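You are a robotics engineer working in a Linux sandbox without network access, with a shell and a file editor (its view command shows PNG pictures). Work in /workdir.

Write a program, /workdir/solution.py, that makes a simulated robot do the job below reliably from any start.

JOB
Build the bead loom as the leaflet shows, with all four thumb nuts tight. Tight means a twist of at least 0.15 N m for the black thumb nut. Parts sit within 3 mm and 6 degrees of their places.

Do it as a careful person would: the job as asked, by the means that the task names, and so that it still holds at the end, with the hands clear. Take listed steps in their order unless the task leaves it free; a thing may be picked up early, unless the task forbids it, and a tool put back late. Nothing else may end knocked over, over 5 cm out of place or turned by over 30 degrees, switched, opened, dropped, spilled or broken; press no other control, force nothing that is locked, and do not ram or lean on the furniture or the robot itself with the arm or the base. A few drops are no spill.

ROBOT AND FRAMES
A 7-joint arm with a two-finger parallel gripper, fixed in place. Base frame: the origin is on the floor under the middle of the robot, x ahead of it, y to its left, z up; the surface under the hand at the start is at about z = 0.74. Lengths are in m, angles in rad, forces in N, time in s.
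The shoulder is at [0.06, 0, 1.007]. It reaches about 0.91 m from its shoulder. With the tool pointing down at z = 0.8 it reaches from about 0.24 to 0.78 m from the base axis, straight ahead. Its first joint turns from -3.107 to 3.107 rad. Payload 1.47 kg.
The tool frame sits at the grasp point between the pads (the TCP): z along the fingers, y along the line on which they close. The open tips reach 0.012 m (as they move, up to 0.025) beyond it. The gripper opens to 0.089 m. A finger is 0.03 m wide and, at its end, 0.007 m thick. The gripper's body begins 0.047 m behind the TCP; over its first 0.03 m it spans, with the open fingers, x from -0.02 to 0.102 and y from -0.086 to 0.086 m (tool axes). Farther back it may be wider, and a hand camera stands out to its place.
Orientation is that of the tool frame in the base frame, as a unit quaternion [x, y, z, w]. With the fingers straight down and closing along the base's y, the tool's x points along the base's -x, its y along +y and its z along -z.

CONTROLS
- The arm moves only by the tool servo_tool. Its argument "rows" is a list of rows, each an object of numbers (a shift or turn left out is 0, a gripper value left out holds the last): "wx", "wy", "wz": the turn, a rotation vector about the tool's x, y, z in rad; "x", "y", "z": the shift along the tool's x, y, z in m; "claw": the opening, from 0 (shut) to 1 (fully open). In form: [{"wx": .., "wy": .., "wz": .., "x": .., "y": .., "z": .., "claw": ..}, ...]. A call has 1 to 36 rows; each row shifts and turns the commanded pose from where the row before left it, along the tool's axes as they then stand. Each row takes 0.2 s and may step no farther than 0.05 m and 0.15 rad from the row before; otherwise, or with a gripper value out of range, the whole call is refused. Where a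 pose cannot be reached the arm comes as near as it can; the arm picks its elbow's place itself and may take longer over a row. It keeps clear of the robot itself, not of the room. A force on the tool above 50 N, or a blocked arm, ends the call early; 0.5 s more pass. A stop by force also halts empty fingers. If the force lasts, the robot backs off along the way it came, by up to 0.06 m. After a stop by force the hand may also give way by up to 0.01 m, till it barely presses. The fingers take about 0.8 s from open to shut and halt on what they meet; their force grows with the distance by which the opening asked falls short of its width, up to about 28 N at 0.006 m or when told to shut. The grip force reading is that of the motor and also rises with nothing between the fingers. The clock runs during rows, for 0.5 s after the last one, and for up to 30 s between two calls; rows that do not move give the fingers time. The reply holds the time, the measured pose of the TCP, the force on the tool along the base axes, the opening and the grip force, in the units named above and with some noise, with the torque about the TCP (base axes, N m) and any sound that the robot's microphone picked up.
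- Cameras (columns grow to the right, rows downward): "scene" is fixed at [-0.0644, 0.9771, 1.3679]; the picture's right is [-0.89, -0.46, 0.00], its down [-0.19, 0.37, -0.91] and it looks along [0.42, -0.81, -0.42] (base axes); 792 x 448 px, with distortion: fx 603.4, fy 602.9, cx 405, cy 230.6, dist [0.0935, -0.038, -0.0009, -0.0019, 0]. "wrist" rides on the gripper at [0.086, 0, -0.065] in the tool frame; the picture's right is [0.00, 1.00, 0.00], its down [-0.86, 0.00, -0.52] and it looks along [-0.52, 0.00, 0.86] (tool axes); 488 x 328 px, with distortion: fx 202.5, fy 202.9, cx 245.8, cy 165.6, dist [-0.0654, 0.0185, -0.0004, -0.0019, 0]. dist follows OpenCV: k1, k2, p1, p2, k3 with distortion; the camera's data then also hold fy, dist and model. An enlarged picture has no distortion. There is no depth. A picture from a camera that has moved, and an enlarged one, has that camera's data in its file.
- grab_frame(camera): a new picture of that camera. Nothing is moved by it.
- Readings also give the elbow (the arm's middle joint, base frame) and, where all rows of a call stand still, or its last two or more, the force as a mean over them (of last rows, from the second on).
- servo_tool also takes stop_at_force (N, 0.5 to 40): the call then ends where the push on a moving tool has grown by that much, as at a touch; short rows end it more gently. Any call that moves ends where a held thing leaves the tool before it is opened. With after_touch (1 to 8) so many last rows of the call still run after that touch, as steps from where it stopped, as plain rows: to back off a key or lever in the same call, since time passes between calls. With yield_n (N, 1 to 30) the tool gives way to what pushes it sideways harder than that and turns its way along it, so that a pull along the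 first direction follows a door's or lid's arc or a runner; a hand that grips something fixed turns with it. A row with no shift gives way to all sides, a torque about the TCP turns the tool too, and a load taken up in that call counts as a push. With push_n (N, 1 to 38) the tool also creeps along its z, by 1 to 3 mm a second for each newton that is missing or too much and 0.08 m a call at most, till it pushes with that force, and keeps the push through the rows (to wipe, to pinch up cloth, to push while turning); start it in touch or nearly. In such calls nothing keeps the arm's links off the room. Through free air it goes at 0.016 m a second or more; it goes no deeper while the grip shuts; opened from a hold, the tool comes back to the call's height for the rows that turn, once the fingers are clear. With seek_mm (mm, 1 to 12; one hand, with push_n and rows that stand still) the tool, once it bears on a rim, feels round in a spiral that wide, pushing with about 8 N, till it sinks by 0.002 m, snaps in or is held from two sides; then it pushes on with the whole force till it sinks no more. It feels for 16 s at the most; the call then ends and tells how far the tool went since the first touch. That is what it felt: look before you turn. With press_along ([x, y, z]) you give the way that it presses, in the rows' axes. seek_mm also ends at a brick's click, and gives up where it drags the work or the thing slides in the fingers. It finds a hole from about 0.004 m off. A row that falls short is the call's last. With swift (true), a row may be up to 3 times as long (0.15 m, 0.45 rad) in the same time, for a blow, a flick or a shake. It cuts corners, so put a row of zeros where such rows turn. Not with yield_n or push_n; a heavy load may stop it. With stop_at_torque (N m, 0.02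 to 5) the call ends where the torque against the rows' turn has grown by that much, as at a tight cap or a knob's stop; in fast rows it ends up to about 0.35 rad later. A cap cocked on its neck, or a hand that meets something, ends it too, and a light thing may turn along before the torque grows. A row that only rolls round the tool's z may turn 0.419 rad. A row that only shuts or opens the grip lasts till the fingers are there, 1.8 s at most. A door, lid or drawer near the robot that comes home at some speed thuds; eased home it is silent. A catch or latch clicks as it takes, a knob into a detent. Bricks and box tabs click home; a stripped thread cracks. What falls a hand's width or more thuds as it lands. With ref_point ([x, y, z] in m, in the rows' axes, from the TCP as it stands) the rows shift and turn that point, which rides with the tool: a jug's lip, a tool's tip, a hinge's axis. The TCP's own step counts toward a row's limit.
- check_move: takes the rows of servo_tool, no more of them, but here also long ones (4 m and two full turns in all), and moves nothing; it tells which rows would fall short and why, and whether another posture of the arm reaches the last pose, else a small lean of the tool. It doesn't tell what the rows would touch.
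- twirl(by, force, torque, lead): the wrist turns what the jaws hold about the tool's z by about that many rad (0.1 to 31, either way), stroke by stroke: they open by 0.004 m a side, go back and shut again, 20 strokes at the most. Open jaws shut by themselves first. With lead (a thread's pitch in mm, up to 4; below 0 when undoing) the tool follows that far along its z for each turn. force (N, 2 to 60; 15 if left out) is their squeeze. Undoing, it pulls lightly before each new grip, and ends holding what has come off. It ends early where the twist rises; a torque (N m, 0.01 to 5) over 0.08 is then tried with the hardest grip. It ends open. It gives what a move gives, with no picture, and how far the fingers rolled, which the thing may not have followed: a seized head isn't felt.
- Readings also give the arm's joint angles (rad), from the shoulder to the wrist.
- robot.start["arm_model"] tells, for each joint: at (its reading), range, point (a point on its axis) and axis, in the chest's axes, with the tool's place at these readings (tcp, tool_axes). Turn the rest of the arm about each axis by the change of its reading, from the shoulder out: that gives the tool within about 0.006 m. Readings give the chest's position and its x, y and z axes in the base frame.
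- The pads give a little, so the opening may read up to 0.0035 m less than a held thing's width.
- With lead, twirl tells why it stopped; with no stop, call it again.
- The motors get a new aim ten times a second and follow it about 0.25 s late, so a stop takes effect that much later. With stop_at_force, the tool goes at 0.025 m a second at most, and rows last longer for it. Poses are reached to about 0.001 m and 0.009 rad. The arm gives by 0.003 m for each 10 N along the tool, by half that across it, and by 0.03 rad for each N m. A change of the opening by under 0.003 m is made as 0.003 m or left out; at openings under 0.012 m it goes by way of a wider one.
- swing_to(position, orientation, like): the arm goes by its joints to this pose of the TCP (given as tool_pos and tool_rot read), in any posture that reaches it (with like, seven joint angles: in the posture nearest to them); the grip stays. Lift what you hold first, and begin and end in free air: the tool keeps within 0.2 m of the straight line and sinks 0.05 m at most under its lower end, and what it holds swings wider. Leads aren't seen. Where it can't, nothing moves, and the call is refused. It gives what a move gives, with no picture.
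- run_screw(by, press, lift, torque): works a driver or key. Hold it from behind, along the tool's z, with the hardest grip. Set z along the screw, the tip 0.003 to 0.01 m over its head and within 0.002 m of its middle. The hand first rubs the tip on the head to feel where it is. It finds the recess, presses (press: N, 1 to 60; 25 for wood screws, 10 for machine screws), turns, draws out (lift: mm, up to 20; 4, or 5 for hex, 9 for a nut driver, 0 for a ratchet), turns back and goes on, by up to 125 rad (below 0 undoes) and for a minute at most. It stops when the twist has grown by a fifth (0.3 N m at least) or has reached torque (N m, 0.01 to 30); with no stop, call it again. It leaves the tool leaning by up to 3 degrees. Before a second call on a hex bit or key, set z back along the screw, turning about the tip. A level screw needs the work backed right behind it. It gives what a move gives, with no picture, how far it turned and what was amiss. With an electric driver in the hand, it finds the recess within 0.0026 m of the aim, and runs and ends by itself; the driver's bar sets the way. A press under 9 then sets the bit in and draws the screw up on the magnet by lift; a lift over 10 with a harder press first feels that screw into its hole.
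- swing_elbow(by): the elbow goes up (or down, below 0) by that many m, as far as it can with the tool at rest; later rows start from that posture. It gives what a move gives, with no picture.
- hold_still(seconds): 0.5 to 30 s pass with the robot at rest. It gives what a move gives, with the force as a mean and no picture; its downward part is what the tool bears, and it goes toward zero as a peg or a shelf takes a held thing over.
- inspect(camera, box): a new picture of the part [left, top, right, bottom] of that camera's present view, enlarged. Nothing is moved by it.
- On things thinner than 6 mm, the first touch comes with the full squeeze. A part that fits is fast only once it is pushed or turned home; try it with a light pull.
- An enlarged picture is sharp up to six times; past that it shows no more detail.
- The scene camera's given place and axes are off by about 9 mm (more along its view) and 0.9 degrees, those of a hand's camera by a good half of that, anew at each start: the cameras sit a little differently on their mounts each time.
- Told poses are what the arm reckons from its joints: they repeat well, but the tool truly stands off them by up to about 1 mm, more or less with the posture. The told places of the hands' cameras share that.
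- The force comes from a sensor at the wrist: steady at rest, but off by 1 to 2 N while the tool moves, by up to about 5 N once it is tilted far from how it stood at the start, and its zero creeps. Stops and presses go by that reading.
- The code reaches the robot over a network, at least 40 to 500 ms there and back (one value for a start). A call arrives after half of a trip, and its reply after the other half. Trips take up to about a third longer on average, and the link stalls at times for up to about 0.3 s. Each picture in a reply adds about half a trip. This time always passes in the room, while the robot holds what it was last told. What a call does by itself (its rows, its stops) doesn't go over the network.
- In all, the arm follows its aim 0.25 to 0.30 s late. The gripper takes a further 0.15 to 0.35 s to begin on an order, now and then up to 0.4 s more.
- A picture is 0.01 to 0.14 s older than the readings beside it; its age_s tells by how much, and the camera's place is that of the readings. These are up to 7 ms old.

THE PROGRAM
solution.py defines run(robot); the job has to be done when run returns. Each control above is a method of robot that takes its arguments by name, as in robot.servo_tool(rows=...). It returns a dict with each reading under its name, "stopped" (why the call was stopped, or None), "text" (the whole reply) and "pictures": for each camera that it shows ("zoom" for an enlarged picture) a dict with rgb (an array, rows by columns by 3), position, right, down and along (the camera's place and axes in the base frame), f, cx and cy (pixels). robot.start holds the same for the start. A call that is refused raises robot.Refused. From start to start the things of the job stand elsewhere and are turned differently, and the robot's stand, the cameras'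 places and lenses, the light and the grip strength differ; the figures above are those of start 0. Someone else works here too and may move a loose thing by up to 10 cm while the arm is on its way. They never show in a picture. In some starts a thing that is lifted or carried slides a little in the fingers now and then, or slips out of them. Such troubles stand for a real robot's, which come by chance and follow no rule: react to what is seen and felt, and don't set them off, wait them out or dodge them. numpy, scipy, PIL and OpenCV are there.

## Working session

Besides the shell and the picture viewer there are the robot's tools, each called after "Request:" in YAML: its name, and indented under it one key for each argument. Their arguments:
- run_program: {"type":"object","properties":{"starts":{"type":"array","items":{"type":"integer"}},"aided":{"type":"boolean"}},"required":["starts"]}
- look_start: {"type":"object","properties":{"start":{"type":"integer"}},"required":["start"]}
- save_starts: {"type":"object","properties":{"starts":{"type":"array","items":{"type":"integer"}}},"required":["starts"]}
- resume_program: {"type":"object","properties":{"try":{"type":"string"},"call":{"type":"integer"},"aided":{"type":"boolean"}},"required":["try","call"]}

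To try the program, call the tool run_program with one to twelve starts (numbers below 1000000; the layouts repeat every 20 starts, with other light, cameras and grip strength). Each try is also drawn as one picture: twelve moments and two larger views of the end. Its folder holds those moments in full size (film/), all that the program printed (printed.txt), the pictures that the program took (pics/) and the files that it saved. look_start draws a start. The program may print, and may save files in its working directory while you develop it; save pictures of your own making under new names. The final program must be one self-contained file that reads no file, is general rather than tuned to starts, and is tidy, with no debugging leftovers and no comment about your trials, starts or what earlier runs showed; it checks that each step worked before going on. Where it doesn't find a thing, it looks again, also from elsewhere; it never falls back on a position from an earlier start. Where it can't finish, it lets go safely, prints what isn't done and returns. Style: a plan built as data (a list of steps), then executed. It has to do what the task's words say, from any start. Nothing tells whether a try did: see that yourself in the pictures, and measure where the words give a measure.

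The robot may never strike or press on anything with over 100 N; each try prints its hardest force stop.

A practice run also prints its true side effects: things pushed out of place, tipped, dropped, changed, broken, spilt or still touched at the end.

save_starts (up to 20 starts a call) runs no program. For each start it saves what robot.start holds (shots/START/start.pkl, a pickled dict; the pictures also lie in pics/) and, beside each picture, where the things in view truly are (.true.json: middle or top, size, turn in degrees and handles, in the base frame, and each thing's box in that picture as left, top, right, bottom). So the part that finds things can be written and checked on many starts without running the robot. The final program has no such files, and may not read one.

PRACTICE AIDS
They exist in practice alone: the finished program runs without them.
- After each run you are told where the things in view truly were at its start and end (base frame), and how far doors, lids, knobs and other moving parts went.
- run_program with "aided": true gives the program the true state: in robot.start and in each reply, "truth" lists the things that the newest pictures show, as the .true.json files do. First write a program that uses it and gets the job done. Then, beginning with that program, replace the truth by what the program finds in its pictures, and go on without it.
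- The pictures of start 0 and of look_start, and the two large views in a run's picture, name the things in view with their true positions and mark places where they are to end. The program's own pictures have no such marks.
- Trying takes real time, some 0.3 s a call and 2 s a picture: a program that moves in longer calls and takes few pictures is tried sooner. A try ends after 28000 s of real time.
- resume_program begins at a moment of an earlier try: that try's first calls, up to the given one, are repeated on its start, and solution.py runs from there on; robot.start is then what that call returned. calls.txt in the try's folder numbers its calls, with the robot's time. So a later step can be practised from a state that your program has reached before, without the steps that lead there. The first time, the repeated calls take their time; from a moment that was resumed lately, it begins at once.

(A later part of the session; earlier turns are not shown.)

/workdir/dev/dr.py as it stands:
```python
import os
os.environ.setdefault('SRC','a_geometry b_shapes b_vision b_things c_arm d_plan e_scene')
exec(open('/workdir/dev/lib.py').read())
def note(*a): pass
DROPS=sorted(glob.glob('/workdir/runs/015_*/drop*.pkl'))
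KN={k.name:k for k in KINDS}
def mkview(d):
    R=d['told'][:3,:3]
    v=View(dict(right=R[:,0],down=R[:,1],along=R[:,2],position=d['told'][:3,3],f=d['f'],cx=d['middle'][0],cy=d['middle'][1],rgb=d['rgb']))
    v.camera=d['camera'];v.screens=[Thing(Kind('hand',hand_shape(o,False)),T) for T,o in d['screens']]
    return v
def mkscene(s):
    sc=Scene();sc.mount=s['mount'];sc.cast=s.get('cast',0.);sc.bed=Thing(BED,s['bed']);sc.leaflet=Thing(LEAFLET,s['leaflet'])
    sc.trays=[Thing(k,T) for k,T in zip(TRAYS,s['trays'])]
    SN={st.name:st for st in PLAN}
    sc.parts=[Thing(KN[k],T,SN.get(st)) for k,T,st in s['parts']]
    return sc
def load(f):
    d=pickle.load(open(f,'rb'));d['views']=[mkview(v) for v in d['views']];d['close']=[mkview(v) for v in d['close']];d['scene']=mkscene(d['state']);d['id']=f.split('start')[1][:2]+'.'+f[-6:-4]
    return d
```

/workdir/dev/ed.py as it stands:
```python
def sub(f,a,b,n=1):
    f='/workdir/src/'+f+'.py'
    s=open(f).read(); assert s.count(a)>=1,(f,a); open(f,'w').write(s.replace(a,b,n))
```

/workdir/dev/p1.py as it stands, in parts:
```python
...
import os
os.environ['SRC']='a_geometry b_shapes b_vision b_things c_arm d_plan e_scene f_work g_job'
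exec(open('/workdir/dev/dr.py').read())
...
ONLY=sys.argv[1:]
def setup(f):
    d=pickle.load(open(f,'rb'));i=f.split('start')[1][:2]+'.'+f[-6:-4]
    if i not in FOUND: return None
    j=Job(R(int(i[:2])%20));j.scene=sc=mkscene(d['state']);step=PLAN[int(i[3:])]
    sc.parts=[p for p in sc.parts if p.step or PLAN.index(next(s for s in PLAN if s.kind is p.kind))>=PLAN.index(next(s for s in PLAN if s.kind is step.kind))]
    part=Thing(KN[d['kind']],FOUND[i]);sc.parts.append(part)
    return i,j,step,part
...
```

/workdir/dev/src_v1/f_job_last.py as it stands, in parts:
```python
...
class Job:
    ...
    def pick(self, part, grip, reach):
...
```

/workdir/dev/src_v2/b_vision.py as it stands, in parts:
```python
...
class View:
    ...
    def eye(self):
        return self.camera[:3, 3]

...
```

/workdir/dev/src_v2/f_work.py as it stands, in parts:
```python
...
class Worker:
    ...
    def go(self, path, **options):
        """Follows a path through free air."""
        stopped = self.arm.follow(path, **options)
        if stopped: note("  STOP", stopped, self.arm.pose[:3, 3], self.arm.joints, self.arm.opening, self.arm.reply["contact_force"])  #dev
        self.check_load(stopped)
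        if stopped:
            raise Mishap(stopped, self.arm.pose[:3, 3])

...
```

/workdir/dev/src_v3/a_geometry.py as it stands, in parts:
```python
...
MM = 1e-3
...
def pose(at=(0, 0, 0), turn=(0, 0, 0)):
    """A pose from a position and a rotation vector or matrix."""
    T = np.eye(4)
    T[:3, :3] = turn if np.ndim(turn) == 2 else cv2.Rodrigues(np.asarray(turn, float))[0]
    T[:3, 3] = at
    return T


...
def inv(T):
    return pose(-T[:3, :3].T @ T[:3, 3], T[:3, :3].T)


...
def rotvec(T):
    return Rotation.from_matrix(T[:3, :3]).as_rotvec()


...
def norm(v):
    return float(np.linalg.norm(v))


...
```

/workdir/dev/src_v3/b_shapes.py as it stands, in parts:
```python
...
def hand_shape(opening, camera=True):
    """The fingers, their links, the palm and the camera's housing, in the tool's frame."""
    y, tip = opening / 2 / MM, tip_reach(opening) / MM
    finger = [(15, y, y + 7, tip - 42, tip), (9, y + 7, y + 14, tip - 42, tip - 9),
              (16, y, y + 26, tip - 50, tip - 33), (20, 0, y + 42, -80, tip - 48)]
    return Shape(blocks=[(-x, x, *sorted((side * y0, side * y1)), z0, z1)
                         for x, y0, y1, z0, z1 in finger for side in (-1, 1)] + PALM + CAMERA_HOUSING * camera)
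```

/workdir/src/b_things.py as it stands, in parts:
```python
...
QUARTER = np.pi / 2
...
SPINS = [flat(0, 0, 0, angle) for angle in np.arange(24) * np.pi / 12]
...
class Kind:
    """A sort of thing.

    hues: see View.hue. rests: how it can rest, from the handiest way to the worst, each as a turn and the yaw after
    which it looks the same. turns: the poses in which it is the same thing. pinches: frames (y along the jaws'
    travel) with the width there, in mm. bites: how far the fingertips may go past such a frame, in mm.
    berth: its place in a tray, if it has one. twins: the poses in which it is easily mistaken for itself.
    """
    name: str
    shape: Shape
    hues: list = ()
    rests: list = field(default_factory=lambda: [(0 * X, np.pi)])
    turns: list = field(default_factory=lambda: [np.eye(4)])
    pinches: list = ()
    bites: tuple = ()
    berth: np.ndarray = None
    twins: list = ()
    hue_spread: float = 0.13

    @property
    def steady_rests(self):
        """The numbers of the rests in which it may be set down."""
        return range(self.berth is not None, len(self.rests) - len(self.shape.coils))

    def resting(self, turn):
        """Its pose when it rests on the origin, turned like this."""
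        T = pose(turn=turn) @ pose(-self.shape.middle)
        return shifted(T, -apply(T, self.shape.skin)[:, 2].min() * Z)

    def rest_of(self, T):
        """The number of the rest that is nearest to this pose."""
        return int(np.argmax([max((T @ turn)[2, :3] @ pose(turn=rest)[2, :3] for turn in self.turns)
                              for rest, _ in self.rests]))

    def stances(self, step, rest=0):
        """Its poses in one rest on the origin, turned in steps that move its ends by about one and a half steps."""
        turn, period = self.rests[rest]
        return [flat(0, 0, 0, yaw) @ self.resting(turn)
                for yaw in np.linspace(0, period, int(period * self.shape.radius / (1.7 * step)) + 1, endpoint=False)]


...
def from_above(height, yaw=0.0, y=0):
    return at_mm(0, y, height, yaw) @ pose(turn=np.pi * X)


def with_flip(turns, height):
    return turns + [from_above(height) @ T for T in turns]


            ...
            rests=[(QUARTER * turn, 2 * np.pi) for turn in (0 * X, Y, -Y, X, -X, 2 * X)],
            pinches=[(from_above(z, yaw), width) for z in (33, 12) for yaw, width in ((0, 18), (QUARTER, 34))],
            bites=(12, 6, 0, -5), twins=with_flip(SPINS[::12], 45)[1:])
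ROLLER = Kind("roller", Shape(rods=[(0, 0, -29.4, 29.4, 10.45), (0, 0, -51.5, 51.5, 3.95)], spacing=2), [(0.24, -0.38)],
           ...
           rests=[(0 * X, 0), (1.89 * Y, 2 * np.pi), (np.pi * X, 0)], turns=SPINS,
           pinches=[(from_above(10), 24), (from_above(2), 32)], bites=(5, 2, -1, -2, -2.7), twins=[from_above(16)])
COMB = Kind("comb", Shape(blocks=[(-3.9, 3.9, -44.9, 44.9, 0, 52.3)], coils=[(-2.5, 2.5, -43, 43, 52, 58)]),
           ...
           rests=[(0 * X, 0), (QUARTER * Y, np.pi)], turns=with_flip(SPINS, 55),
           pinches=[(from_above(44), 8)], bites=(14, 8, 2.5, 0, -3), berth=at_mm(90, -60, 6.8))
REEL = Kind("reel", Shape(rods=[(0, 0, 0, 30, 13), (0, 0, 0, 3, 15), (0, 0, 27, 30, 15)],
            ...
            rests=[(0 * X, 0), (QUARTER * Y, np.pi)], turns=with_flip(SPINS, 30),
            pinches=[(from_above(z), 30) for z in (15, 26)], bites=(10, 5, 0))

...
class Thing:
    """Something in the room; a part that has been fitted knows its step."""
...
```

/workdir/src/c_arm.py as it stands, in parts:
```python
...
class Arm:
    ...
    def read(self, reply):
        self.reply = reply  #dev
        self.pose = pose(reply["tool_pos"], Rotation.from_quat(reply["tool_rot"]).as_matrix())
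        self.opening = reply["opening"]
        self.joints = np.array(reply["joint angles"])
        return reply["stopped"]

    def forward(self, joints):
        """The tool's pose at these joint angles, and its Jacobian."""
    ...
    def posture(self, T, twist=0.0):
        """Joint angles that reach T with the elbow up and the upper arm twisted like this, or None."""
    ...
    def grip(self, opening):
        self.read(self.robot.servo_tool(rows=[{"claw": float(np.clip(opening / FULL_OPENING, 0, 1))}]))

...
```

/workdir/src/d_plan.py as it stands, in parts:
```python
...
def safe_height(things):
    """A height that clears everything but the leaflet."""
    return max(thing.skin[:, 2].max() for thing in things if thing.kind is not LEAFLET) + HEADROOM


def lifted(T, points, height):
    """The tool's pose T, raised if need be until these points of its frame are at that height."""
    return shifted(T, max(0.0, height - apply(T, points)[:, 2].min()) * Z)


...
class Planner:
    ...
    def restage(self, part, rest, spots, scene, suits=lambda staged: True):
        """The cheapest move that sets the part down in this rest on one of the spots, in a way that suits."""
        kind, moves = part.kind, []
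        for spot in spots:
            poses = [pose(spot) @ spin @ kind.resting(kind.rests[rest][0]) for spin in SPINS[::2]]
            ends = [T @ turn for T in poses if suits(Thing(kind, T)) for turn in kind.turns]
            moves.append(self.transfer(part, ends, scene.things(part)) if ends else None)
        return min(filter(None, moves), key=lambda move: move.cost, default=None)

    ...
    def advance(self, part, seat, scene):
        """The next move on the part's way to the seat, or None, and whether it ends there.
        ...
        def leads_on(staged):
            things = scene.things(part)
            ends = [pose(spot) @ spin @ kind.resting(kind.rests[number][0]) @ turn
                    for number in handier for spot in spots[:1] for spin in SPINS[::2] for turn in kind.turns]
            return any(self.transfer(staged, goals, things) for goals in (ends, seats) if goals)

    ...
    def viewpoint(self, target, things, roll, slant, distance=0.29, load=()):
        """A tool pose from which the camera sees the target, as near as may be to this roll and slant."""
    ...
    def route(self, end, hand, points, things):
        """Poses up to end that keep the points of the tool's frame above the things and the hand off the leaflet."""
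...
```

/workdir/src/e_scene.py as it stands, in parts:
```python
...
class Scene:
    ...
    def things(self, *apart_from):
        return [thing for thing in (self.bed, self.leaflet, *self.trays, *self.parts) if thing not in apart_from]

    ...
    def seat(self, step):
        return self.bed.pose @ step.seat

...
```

View /workdir/pics/c.png

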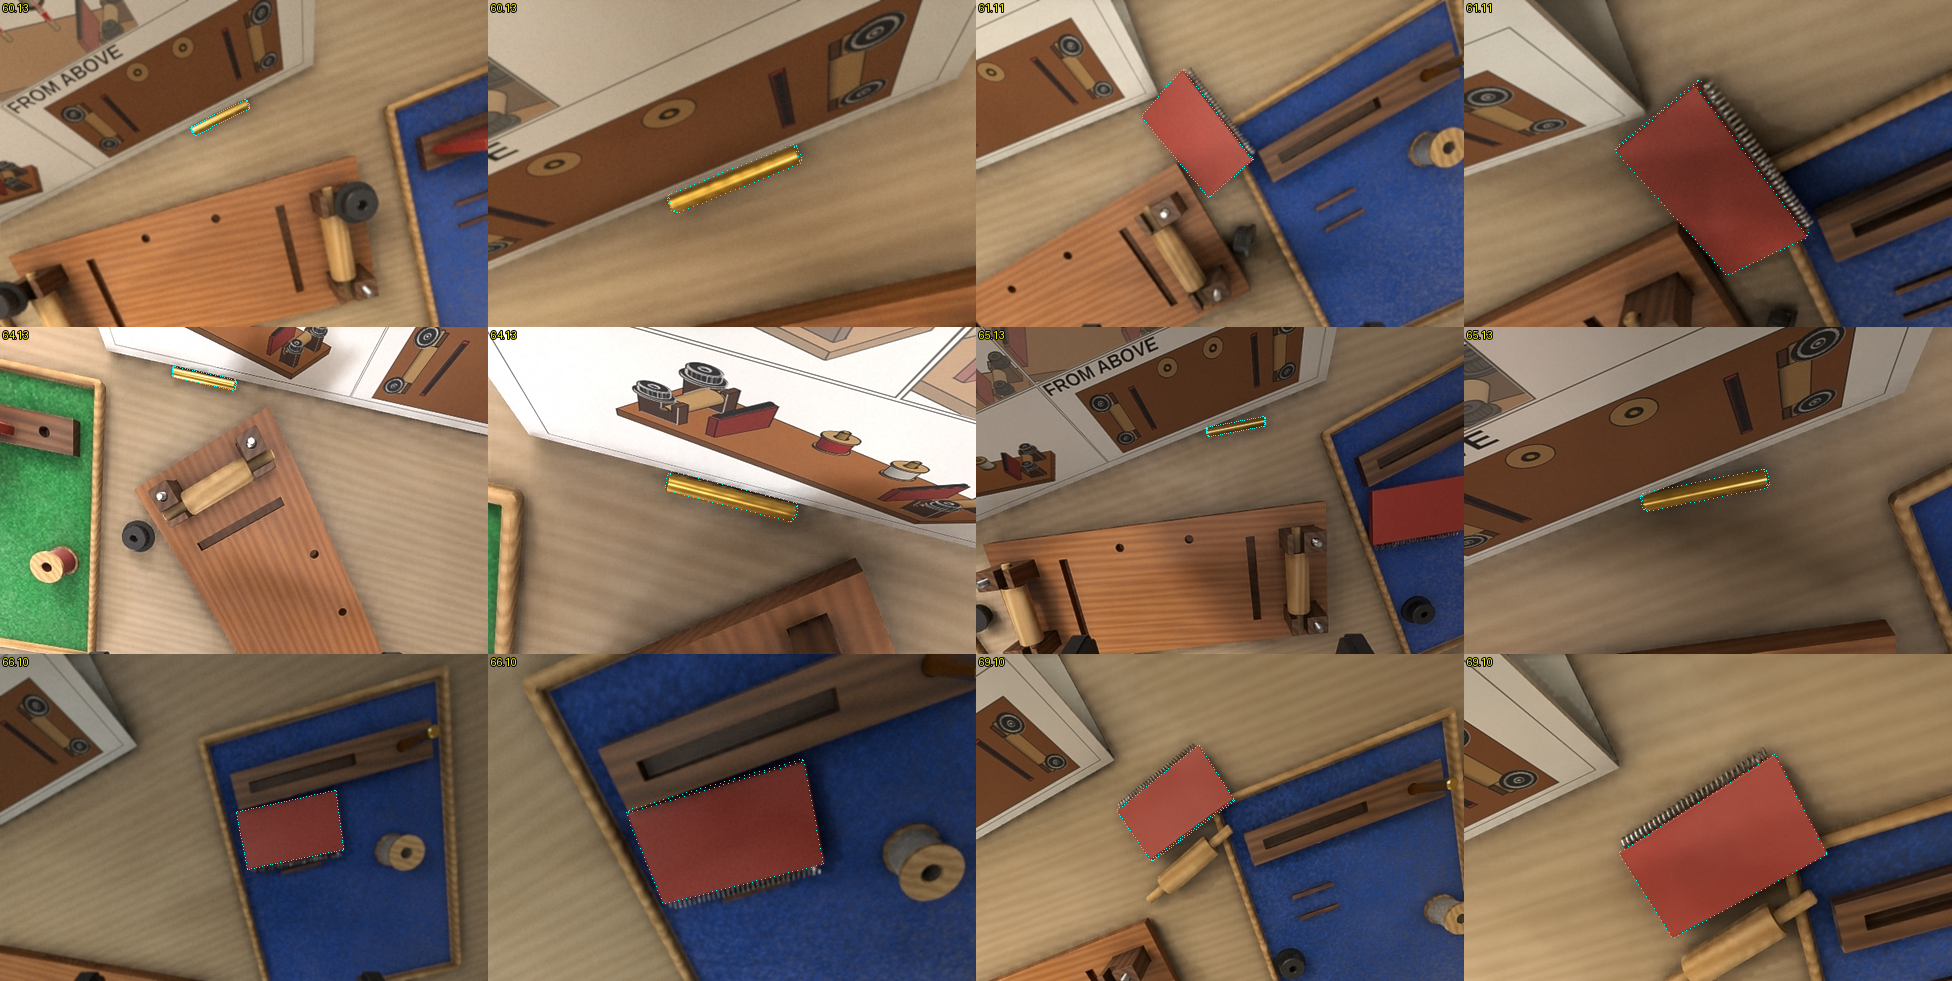

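```bash
cd /workdir && grep -n -B6 -A4 -E "STOP|tangled" runs/014_start58/log.txt | cut -c1-260 | head -90; python - <<'E'
import pickle,numpy as np
s=pickle.load(open('/workdir/shots/0/start.pkl','rb'));print(np.round(s['arm_model']['range'],2))
E
```

```text
196-   bed 0.84 [-0.6  -0.22  0.32] [ 0.    0.08 -0.06]
197-  seated 0.85 free 0.86 [0.15 0.33 0.63]
198-== comb 1 1145.0
199-  move True cost 0.5 0.1 0.0 width 0.008 0.022 0.016
200-  seen 0.70 [-1.68  3.14  0.01] polar [ 0.   -0.   -1.04] joints [ 1.33  1.09 -0.03  0.69  0.03  1.36 -1.05]
201-  grip 7.9 error [-0.31  0.87  0.25] [-0.1, -0.5, 0.0]
202:  STOP stopped in row 8: the held thing left the tool; the commanded pose is now the measured one [0.23 0.69 0.89] [ 1.33  1.15 -0.01  0.48  0.01  1.5  -1.03] 0.0 [0.2, 0.0, -0.1]
203-  MISHAP the comb is not in the fingers [0.23 0.69 0.86] 1160.3
204-  relocate 0.69 [-0.3  0.   0.1] [-0.04 -0.03 -0.29]
205-candidates comb [0.53 0.53 0.48 0.45 0.37 0.37 0.36 0.27 0.26 0.25 0.24 0.24 0.22 0.21]
206-  adopt comb 0.533 [213.15 673.54 760.99] up [-0.99  0.02  0.11] red 0.0
--
209-  grip 58.3 error [ 0.02  0.67 -0.88] [0.1, -0.8, 2.2]
210-  held 0.52 [-3.34  1.91 -1.63] [-0.27 -2.05  0.53] slid 0.80 [ 0.54  2.24 -3.31] [-1.    0.75  1.53]
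211-  set down [ 0.31 -0.2   3.94]
212-  move False cost 0.4 4.0 5.7 width 0.008 0.022 0.016
213-  seen 0.50 [1.53 2.2  0.  ] polar [ 0.68 -0.18 -1.32] joints [ 0.34  1.05  0.33  0.89 -2.7  -1.26  1.42]
214-  grip 7.9 error [ 0.14  0.4  -0.29] [0.1, -0.1, -0.2]
215:  STOP the arm fell short [0.5  0.36 0.9 ] [ 0.4   1.26  0.1   0.42 -2.56 -1.55  1.86] 0.008 [0.1, 0.1, -0.3]
216-  MISHAP the arm fell short [0.5  0.36 0.9 ] 1250.8
217:  tangled [ 0.54  1.09 -0.16  0.9  -2.29 -1.35  1.65]
218-  relocate 0.88 [ 1.09  0.25 -0.08] [-0.   -0.07  0.26]
219-candidates comb [0.55 0.51 0.46 0.46 0.29 0.28 0.28 0.27 0.24 0.22 0.22 0.21 0.21 0.2 ]
220-  adopt comb 0.548 [496.5  419.24 762.16] up [-1. -0. -0.] red 0.0
221-  move False cost 2.2 2.3 13.6 width 0.058 0.072 0.066
--
223-  grip 58.0 error [ 0.37  0.7  -0.76] [0.0, 0.0, 0.1]
224-  held 0.61 [-3.1   0.95  0.23] [-0.13 -0.46 -0.11] slid 0.73 [-2.37  2.44 -3.71] [-1.8  -3.76 -1.35]
225-  set down [0.07 0.2  1.23]
226-  move False cost 0.4 4.0 5.7 width 0.008 0.022 0.016
227-  seen 0.52 [5.9  4.19 0.15] polar [ 0.68 -0.17 -1.32] joints [ 0.73  1.09 -0.64  0.96 -1.9  -1.52  1.11]
228-  MISHAP the comb has moved None 1339.1
229:  tangled [ 0.73  1.08 -0.64  0.96 -1.9  -1.53  1.12]
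230-  move False cost 0.4 4.0 5.7 width 0.008 0.022 0.016
231-  seen 0.56 [-0.29  0.61 -0.  ] polar [ 0.69 -0.13 -1.38] joints [ 0.61  0.47 -0.09  1.73  0.83  1.15 -2.06]
232-  grip 7.9 error [-0.01  0.03 -0.72] [-0.2, 0.0, 0.0]
233-  held 0.75 [-0.52 -0.07  0.17] [-0.06 -0.33  0.03] slid 0.98 [-5.88 -0.2  -3.  ] [ 0.09 -3.48  0.09]
--
247-   bed 0.83 [-3.98 -8.13 -0.28] [0.03 0.05 1.91]
248-  seated 0.85 free 0.87 [1.22 0.24 2.44]
249-== comb 2 1425.5
250-  move True cost 0.5 0.1 0.0 width 0.008 0.022 0.016
251-  seen 0.50 [-0.31  0.47  0.03] polar [ 0.   -0.    1.01] joints [ 0.26  0.38 -0.04  1.88  0.02  0.88  0.99]
252-  grip 7.9 error [-0.45 -0.77  0.04] [0.2, 0.0, 0.3]
253:  STOP stopped in row 8: the held thing left the tool; the commanded pose is now the measured one [0.59 0.12 0.89] [ 0.27  0.34 -0.05  1.84  0.01  0.96  1.  ] 0.0 [0.2, -0.4, 0.2]
254-  MISHAP the comb is not in the fingers [0.6  0.12 0.86] 1437.9
255-  relocate 0.78 [-0.8   0.3   0.39] [ 0.03 -0.03  0.36]
256-candidates comb [0.61 0.47 0.27 0.25 0.24 0.21 0.16 0.14 0.14 0.14 0.13 0.12 0.12 0.11]
257-  adopt comb 0.613 [594.82 120.27 778.81] up [-0.  0.  1.] red 0.0
[[-3.05  3.05]
 [-2.02  2.06]
 [-3.05  3.05]
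 [-0.05  3.16]
 [-3.05  3.05]
 [-1.66  3.11]
 [-3.05  3.05]]
```

```bash
cd /workdir && sed -n 207,212p runs/014_start58/log.txt | cut -c1-200; grep -n -E "^ *[0-9]+" runs/014_start58/calls.txt | awk '$0~/12[0-5][0-9]\./' | cut -c1-220 | head -40
```

```text
  move False cost 2.2 0.6 13.6 width 0.058 0.072 0.066
  seen 0.68 [ 0.93 -0.08 -2.02] polar [-0.19 -0.01 -0.98] joints [ 1.42  1.    0.03  0.88 -0.22  1.27 -0.85]
  grip 58.3 error [ 0.02  0.67 -0.88] [0.1, -0.8, 2.2]
  held 0.52 [-3.34  1.91 -1.63] [-0.27 -2.05  0.53] slid 0.80 [ 0.54  2.24 -3.31] [-1.    0.75  1.53]
  set down [ 0.31 -0.2   3.94]
  move False cost 0.4 4.0 5.7 width 0.008 0.022 0.016
272:272 1205.9 s servo_tool
273:273 1207.1 s swing_to
274:274 1207.2 s inspect
275:275 1208.3 s servo_tool
276:276 1212.1 s servo_tool
277:277 1214.1 s servo_tool
278:278 1216.5 s servo_tool
279:279 1222.3 s servo_tool
280:280 1222.4 s inspect
281:281 1224.0 s servo_tool
282:282 1225.7 s servo_tool
283:283 1226.9 s servo_tool
284:284 1229.1 s servo_tool
285:285 1241.0 s servo_tool
286:286 1241.1 s inspect
287:287 1242.2 s servo_tool
288:288 1245.4 s servo_tool
289:289 1246.7 s servo_tool
290:290 1248.7 s servo_tool
291:291 1250.8 s servo_tool
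292:292 1252.2 s servo_tool
293:293 1256.3 s servo_tool
294:294 1257.5 s servo_tool
295:295 1259.0 s servo_tool
```

```bash
cd /workdir && export OMP_NUM_THREADS=1 OPENBLAS_NUM_THREADS=1; python - <<'E'
exec(open('/workdir/dev/ed.py').read())
sub('b_things','''    berth: its place in a tray, if it has one. twins: the poses in which it is easily mistaken for itself.
''','''    berth: its place in a tray, if it has one. twins: the poses in which it is easily mistaken for itself.
    rights: the angles from which it falls back onto its foot when it is let go.
''')
sub('b_things','''    twins: list = ()
''','''    twins: list = ()
    rights: tuple = (0.0,)
''')
sub('b_things','''    def stances(self''','''    def landings(self, rest, spot):
        """The poses in which it may be let go on the spot so that it comes to this rest."""
        tilts = self.rights if rest == 0 else (0.0,)
        return [pose(spot) @ spin @ self.resting(self.rests[rest][0] + tilt * X) for tilt in tilts for spin in SPINS[::2]]

    def stances(self''')
sub('b_things','''def with_flip(''','''def end_to_end(length):
    """A pinch on both ends of a thing's z axis."""
    return pose(length / 2 * MM * Z, QUARTER * X), length


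def with_flip(''')
sub('b_things','''for yaw, width in ((0, 18), (QUARTER, 34))],''','''for yaw, width in ((0, 18), (QUARTER, 34))]
            + [end_to_end(45)],''')
sub('b_things','''pinches=[(from_above(10), 24), (from_above(2), 32)], bites=(5, 2, -1, -2, -2.7), twins=[from_above(16)])''','''pinches=[(from_above(10), 24), (from_above(2), 32), end_to_end(16)], bites=(5, 2, -1, -2, -2.7),
           twins=[from_above(16)], rights=(0.0, 0.3, 0.6))''')
sub('b_things','''pinches=[(from_above(44), 8)],''','''pinches=[(from_above(44), 8), end_to_end(55)],''')
sub('b_things','''pinches=[(from_above(z), 30) for z in (15, 26)], bites=(10, 5, 0))''','''pinches=[(from_above(15), 30), (from_above(26), 30), end_to_end(30)], bites=(10, 5, 0), rights=(0.0, 0.3))''')
sub('d_plan','''        kind, moves = part.kind, []
        for spot in spots:
            poses = [pose(spot) @ spin @ kind.resting(kind.rests[rest][0]) for spin in SPINS[::2]]
            ends = [T @ turn for T in poses if suits(Thing(kind, T)) for turn in kind.turns]
''','''        kind, moves = part.kind, []
        for spot in spots:
            ends = [T @ turn for T in kind.landings(rest, spot) if suits(Thing(kind, T)) for turn in kind.turns]
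''')
sub('d_plan','''            ends = [pose(spot) @ spin @ kind.resting(kind.rests[number][0]) @ turn
                    for number in handier for spot in spots[:1] for spin in SPINS[::2] for turn in kind.turns]
''','''            ends = [T @ turn for number in handier for T in kind.landings(number, spots[0]) for turn in kind.turns]
''')
E
cat > dev/p3.py <<'E'
exec(open('/workdir/dev/p1.py').read())
def dls(arm,q,path):
    least=9
    for T in path:
        for _ in range(6):
            now,J=arm.forward(q);e=np.r_[T[:3,3]-now[:3,3],rotvec(T@inv(now))]
            q=q+J.T@np.linalg.solve(J@J.T+1e-4*np.eye(6),e*min(1,.05/max(norm(e),1e-9)))
            least=min(least,q[5])
    return q,least,norm(e)
def hop(j,T,bulk,things,w):
    arm=j.arm;end=lifted(T,bulk,safe_height(things));path=j.planner.route(end,hand_shape(round(w,3)),bulk,things)
    q,least,e=dls(arm,arm.joints,path);p=arm.posture(end);arm.joints=q;arm.aim=arm.pose=end
    return q,p,least,e
def one(f):
    s=setup(f)
    if not s: return
    i,j,step,part=s;sc=j.scene;arm=j.arm
    if ONLY and i not in ONLY and part.kind.name[:3] not in ONLY: return
    if part.kind.rest_of(part.pose)==0: return
    t=time.time();out=[]
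    for n in range(6):
        m,final=j.planner.advance(part,sc.seat(step),sc);r=part.kind.rest_of(part.pose)
        if m is None: out.append('r%d NONE'%r);break
        a,b=(np.degrees(np.arccos(-(T@m.grip.pose)[2,2])) for T in (m.pick.pose,m.place.pose))
        out.append('r%d w%.0f %.1f/%.1f/%.1f %.0f>%.0f'%(r,m.grip.width/MM,m.grip.cost,m.pick.cost,m.place.cost,a,b))
        arm.aim=arm.pose=j.planner.viewpoint(part.middle,sc.things(),-1.4,.6,.22);arm.joints=arm.posture(arm.aim)
        H=hand_shape(round(m.pick.opening,3)).corners
        res=[hop(j,m.pick.pose@m.grip.pose,H,sc.things(),m.pick.opening)]
        if res[0][1] is not None and abs(res[0][0]-res[0][1]).max()<1.2: arm.joints=res[0][1]
        res.append(hop(j,m.place.pose@m.grip.pose,np.vstack([H,m.grip.skin]),sc.things(part),m.grip.width))
        part.pose=m.place.pose if part.kind.rest_of(m.place.pose) or final else pose(m.place.pose[:3,3])@part.kind.resting(0*X)
        res.append(hop(j,j.planner.viewpoint(part.middle,sc.things(),-1.3,.5),H,sc.things(),.089))
        out.append('['+' '.join('%s d%.1f b%.2f j5 %.1f'%('BAD' if p is None or abs(q-p).max()>1.2 or e>.01 else '',abs(q-p).max() if p is not None else 9,l,p[4] if p is not None else 9) for q,p,l,e in res)+']')
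        if final: break
    print(i,part.kind.name[:5],' '.join(out),'%.0fs'%(time.time()-t),flush=True)
with Pool(2) as p: p.map(one,DROPS,1)
E
time timeout 570 python dev/p3.py | sort -k2,2 -k1,1
```

```text
60.10 comb r2 w58 1.6/3.8/11.7 16>70 [ d0.0 b0.74 j5 0.4  d0.1 b0.76 j5 -0.6  d0.1 b1.25 j5 -0.2] r1 w8 0.7/5.7/3.8 50>40 [ d0.6 b0.37 j5 -1.6  d0.5 b0.52 j5 0.0  d0.3 b1.24 j5 -0.2] 5s
61.10 comb r2 w58 2.2/2.6/13.6 10>80 [ d0.0 b1.21 j5 0.2  d0.2 b0.43 j5 2.3  d0.0 b0.30 j5 -0.2] r1 w8 0.5/6.9/3.8 50>40 [ d0.2 b1.19 j5 0.6  d0.2 b1.79 j5 0.0  d0.0 b1.24 j5 -0.2] 6s
61.11 comb r2 NONE 18s
62.11 comb r2 w58 2.2/4.9/13.6 10>80 [ d0.5 b0.71 j5 0.2 BAD d2.6 b-0.53 j5 2.4  d0.5 b-0.52 j5 -0.0] r1 w8 0.7/5.8/3.8 50>40 [ d0.7 b0.83 j5 -1.0  d0.5 b1.09 j5 -0.1  d1.0 b1.46 j5 -0.2] 2s
63.10 comb r2 w58 2.2/2.5/13.6 10>80 [ d0.0 b1.32 j5 -0.1 BAD d2.7 b-0.82 j5 2.6  d0.8 b-0.83 j5 -0.2] r1 w8 0.4/3.0/9.8 30>60 [ d0.0 b1.00 j5 -0.6  d0.2 b0.20 j5 -2.6  d0.4 b0.08 j5 -0.2] 6s
65.11 comb r2 w58 1.9/2.0/10.6 22>70 [ d0.1 b1.39 j5 0.3 BAD d1.5 b-0.50 j5 -2.2  d0.5 b-0.49 j5 -0.2] r1 w8 0.5/0.1/0.0 0>0 [ d0.0 b0.99 j5 0.0  d0.2 b0.99 j5 0.0  d0.0 b1.00 j5 -0.2] r1 w8 0.5/7.9/2.3 60>30 [ d0.3 b0.46 j5 -2.0  d0.2 b0.48 j5 -0.1  d0.4 b1.40 j5 -0.2] 39s
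66.10 comb r2 NONE 13s
66.11 comb r2 w58 1.5/1.9/1.4 0>0 [ d0.2 b0.77 j5 -0.0  d0.0 b0.76 j5 0.0  d0.1 b0.77 j5 -0.2] r2 w58 2.2/2.5/13.6 10>80 [ d0.2 b1.02 j5 0.0  d0.3 b0.61 j5 1.9  d0.7 b0.60 j5 -0.2] r1 w8 0.6/3.8/5.7 40>50 [ d0.2 b1.15 j5 0.4  d0.1 b0.64 j5 -1.4  d0.1 b0.71 j5 -0.2] 9s
60.13 pin r1 NONE 12s
61.13 pin r1 w8 3.0/8.1/3.8 50>40 [ d0.4 b1.21 j5 0.7  d0.5 b1.86 j5 0.4  d0.3 b1.29 j5 -0.2] 0s
62.12 pin r1 w8 2.9/0.2/0.5 0>0 [ d0.1 b1.15 j5 0.0  d0.1 b1.00 j5 0.0  d0.1 b1.01 j5 -0.2] r1 w8 3.0/2.5/10.6 20>70 [ d0.2 b1.23 j5 0.0  d0.8 b-0.13 j5 -2.6  d0.6 b0.00 j5 -0.2] 7s
64.13 pin r1 NONE 15s
65.12 pin r1 w8 3.0/7.2/4.0 50>40 [ d0.8 b0.90 j5 -1.0  d0.3 b1.16 j5 -0.6  d0.5 b1.51 j5 -0.2] 0s
65.13 pin r1 w55 3.0/4.1/0.4 30>0 [ d0.2 b0.35 j5 0.3  d0.2 b0.37 j5 0.0  d0.0 b0.94 j5 -0.2] r1 w8 3.6/3.6/11.2 20>70 [ d0.3 b1.04 j5 0.4 BAD d3.1 b-1.05 j5 -2.7  d0.9 b-0.99 j5 -0.2] 9s
66.12 pin r1 w8 3.5/4.1/5.9 40>50 [ d0.3 b0.76 j5 1.0  d0.2 b0.70 j5 -0.7  d0.4 b1.22 j5 -0.2] 0s
67.13 pin r1 w8 2.7/4.4/8.0 30>60 [ d0.0 b1.00 j5 -0.4  d0.8 b0.48 j5 1.6  d0.2 b0.53 j5 -0.2] 0s
67.00 post r1 w18 1.2/5.2/5.7 40>50 [ d0.0 b0.72 j5 1.0  d0.0 b0.87 j5 0.4  d0.2 b1.22 j5 -0.2] r0 w18 0.5/0.0/0.0 0>0 [ d0.0 b0.70 j5 0.0  d0.1 b0.73 j5 0.0  d0.3 b1.02 j5 -0.2] 2s
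67.01 post r2 w18 0.6/0.0/0.1 0>0 [ d0.1 b0.90 j5 -0.0  d0.0 b0.77 j5 0.0  d0.1 b0.78 j5 -0.2] r2 w18 0.5/5.7/3.8 50>40 [ d0.0 b0.37 j5 -2.0  d1.0 b0.22 j5 0.4  d0.9 b1.23 j5 -0.2] r0 w18 0.4/0.0/0.0 0>0 [ d0.0 b0.70 j5 0.0  d0.0 b0.72 j5 0.0  d0.2 b1.03 j5 -0.2] 17s
67.03 post r2 w18 1.2/3.9/5.7 40>50 [ d0.0 b1.03 j5 -0.6  d1.0 b-0.03 j5 -1.8  d0.1 b-0.03 j5 -0.2] r0 w34 0.6/0.5/0.2 0>0 [ d0.1 b1.05 j5 0.0  d0.1 b0.74 j5 0.0  d0.3 b0.76 j5 -0.2] 1s
61.15 reel r1 w30 1.4/4.3/3.9 43>40 [ d0.4 b0.47 j5 1.3  d0.1 b0.63 j5 0.4  d0.1 b1.30 j5 -0.2] 0s
63.14 reel r1 w30 1.3/4.5/2.5 43>30 [ d0.4 b1.21 j5 0.8  d0.5 b1.33 j5 0.5  d0.4 b1.52 j5 -0.0] 1s
64.14 reel r1 w30 2.0/5.7/3.8 50>40 [ d0.3 b0.33 j5 1.7  d0.3 b0.58 j5 0.2  d0.1 b1.26 j5 -0.2] 0s
66.14 reel r1 w30 2.0/5.7/3.8 50>40 [ d0.4 b0.28 j5 1.8  d0.2 b0.55 j5 0.3  d0.0 b1.21 j5 -0.2] 1s
67.14 reel r1 w30 2.0/5.7/3.8 50>40 [ d0.6 b0.42 j5 -1.6  d0.1 b0.53 j5 0.1  d0.4 b1.28 j5 -0.2] 0s
67.15 reel r1 w30 2.5/6.3/3.8 52>40 [ d0.2 b0.06 j5 2.2  d0.0 b0.24 j5 0.1  d0.2 b1.21 j5 -0.2] 1s
61.07 thumb r1 w32 1.9/1.9/0.5 24>12 [ d0.0 b1.10 j5 -0.4  d0.3 b0.48 j5 -0.1  d0.3 b0.50 j5 -0.2] r1 w16 0.7/1.3/8.6 18>56 [ d0.0 b1.08 j5 0.1 BAD d2.6 b-0.88 j5 -2.7  d0.5 b-0.75 j5 -0.2] r0 w24 1.1/0.0/0.1 0>0 [ d0.1 b0.76 j5 -0.0  d0.1 b0.78 j5 -0.0  d0.3 b0.85 j5 -0.2] 335s
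65.07 thumb r2 w32 1.7/4.5/4.3 30>42 [ d0.1 b1.01 j5 -0.6 BAD d1.6 b-0.45 j5 1.9 BAD d2.1 b-0.36 j5 -0.2] r1 w32 2.5/3.3/4.8 28>46 [ d0.1 b1.09 j5 -0.1 BAD d1.3 b-0.04 j5 -1.5  d0.1 b-0.00 j5 -0.2] r0 w24 1.1/0.0/0.1 0>0 [ d0.1 b1.09 j5 0.0  d0.3 b1.02 j5 -0.0  d0.4 b1.04 j5 -0.2] 71s
real	9m30.019s
user	0m0.312s
sys	0m0.053s
```

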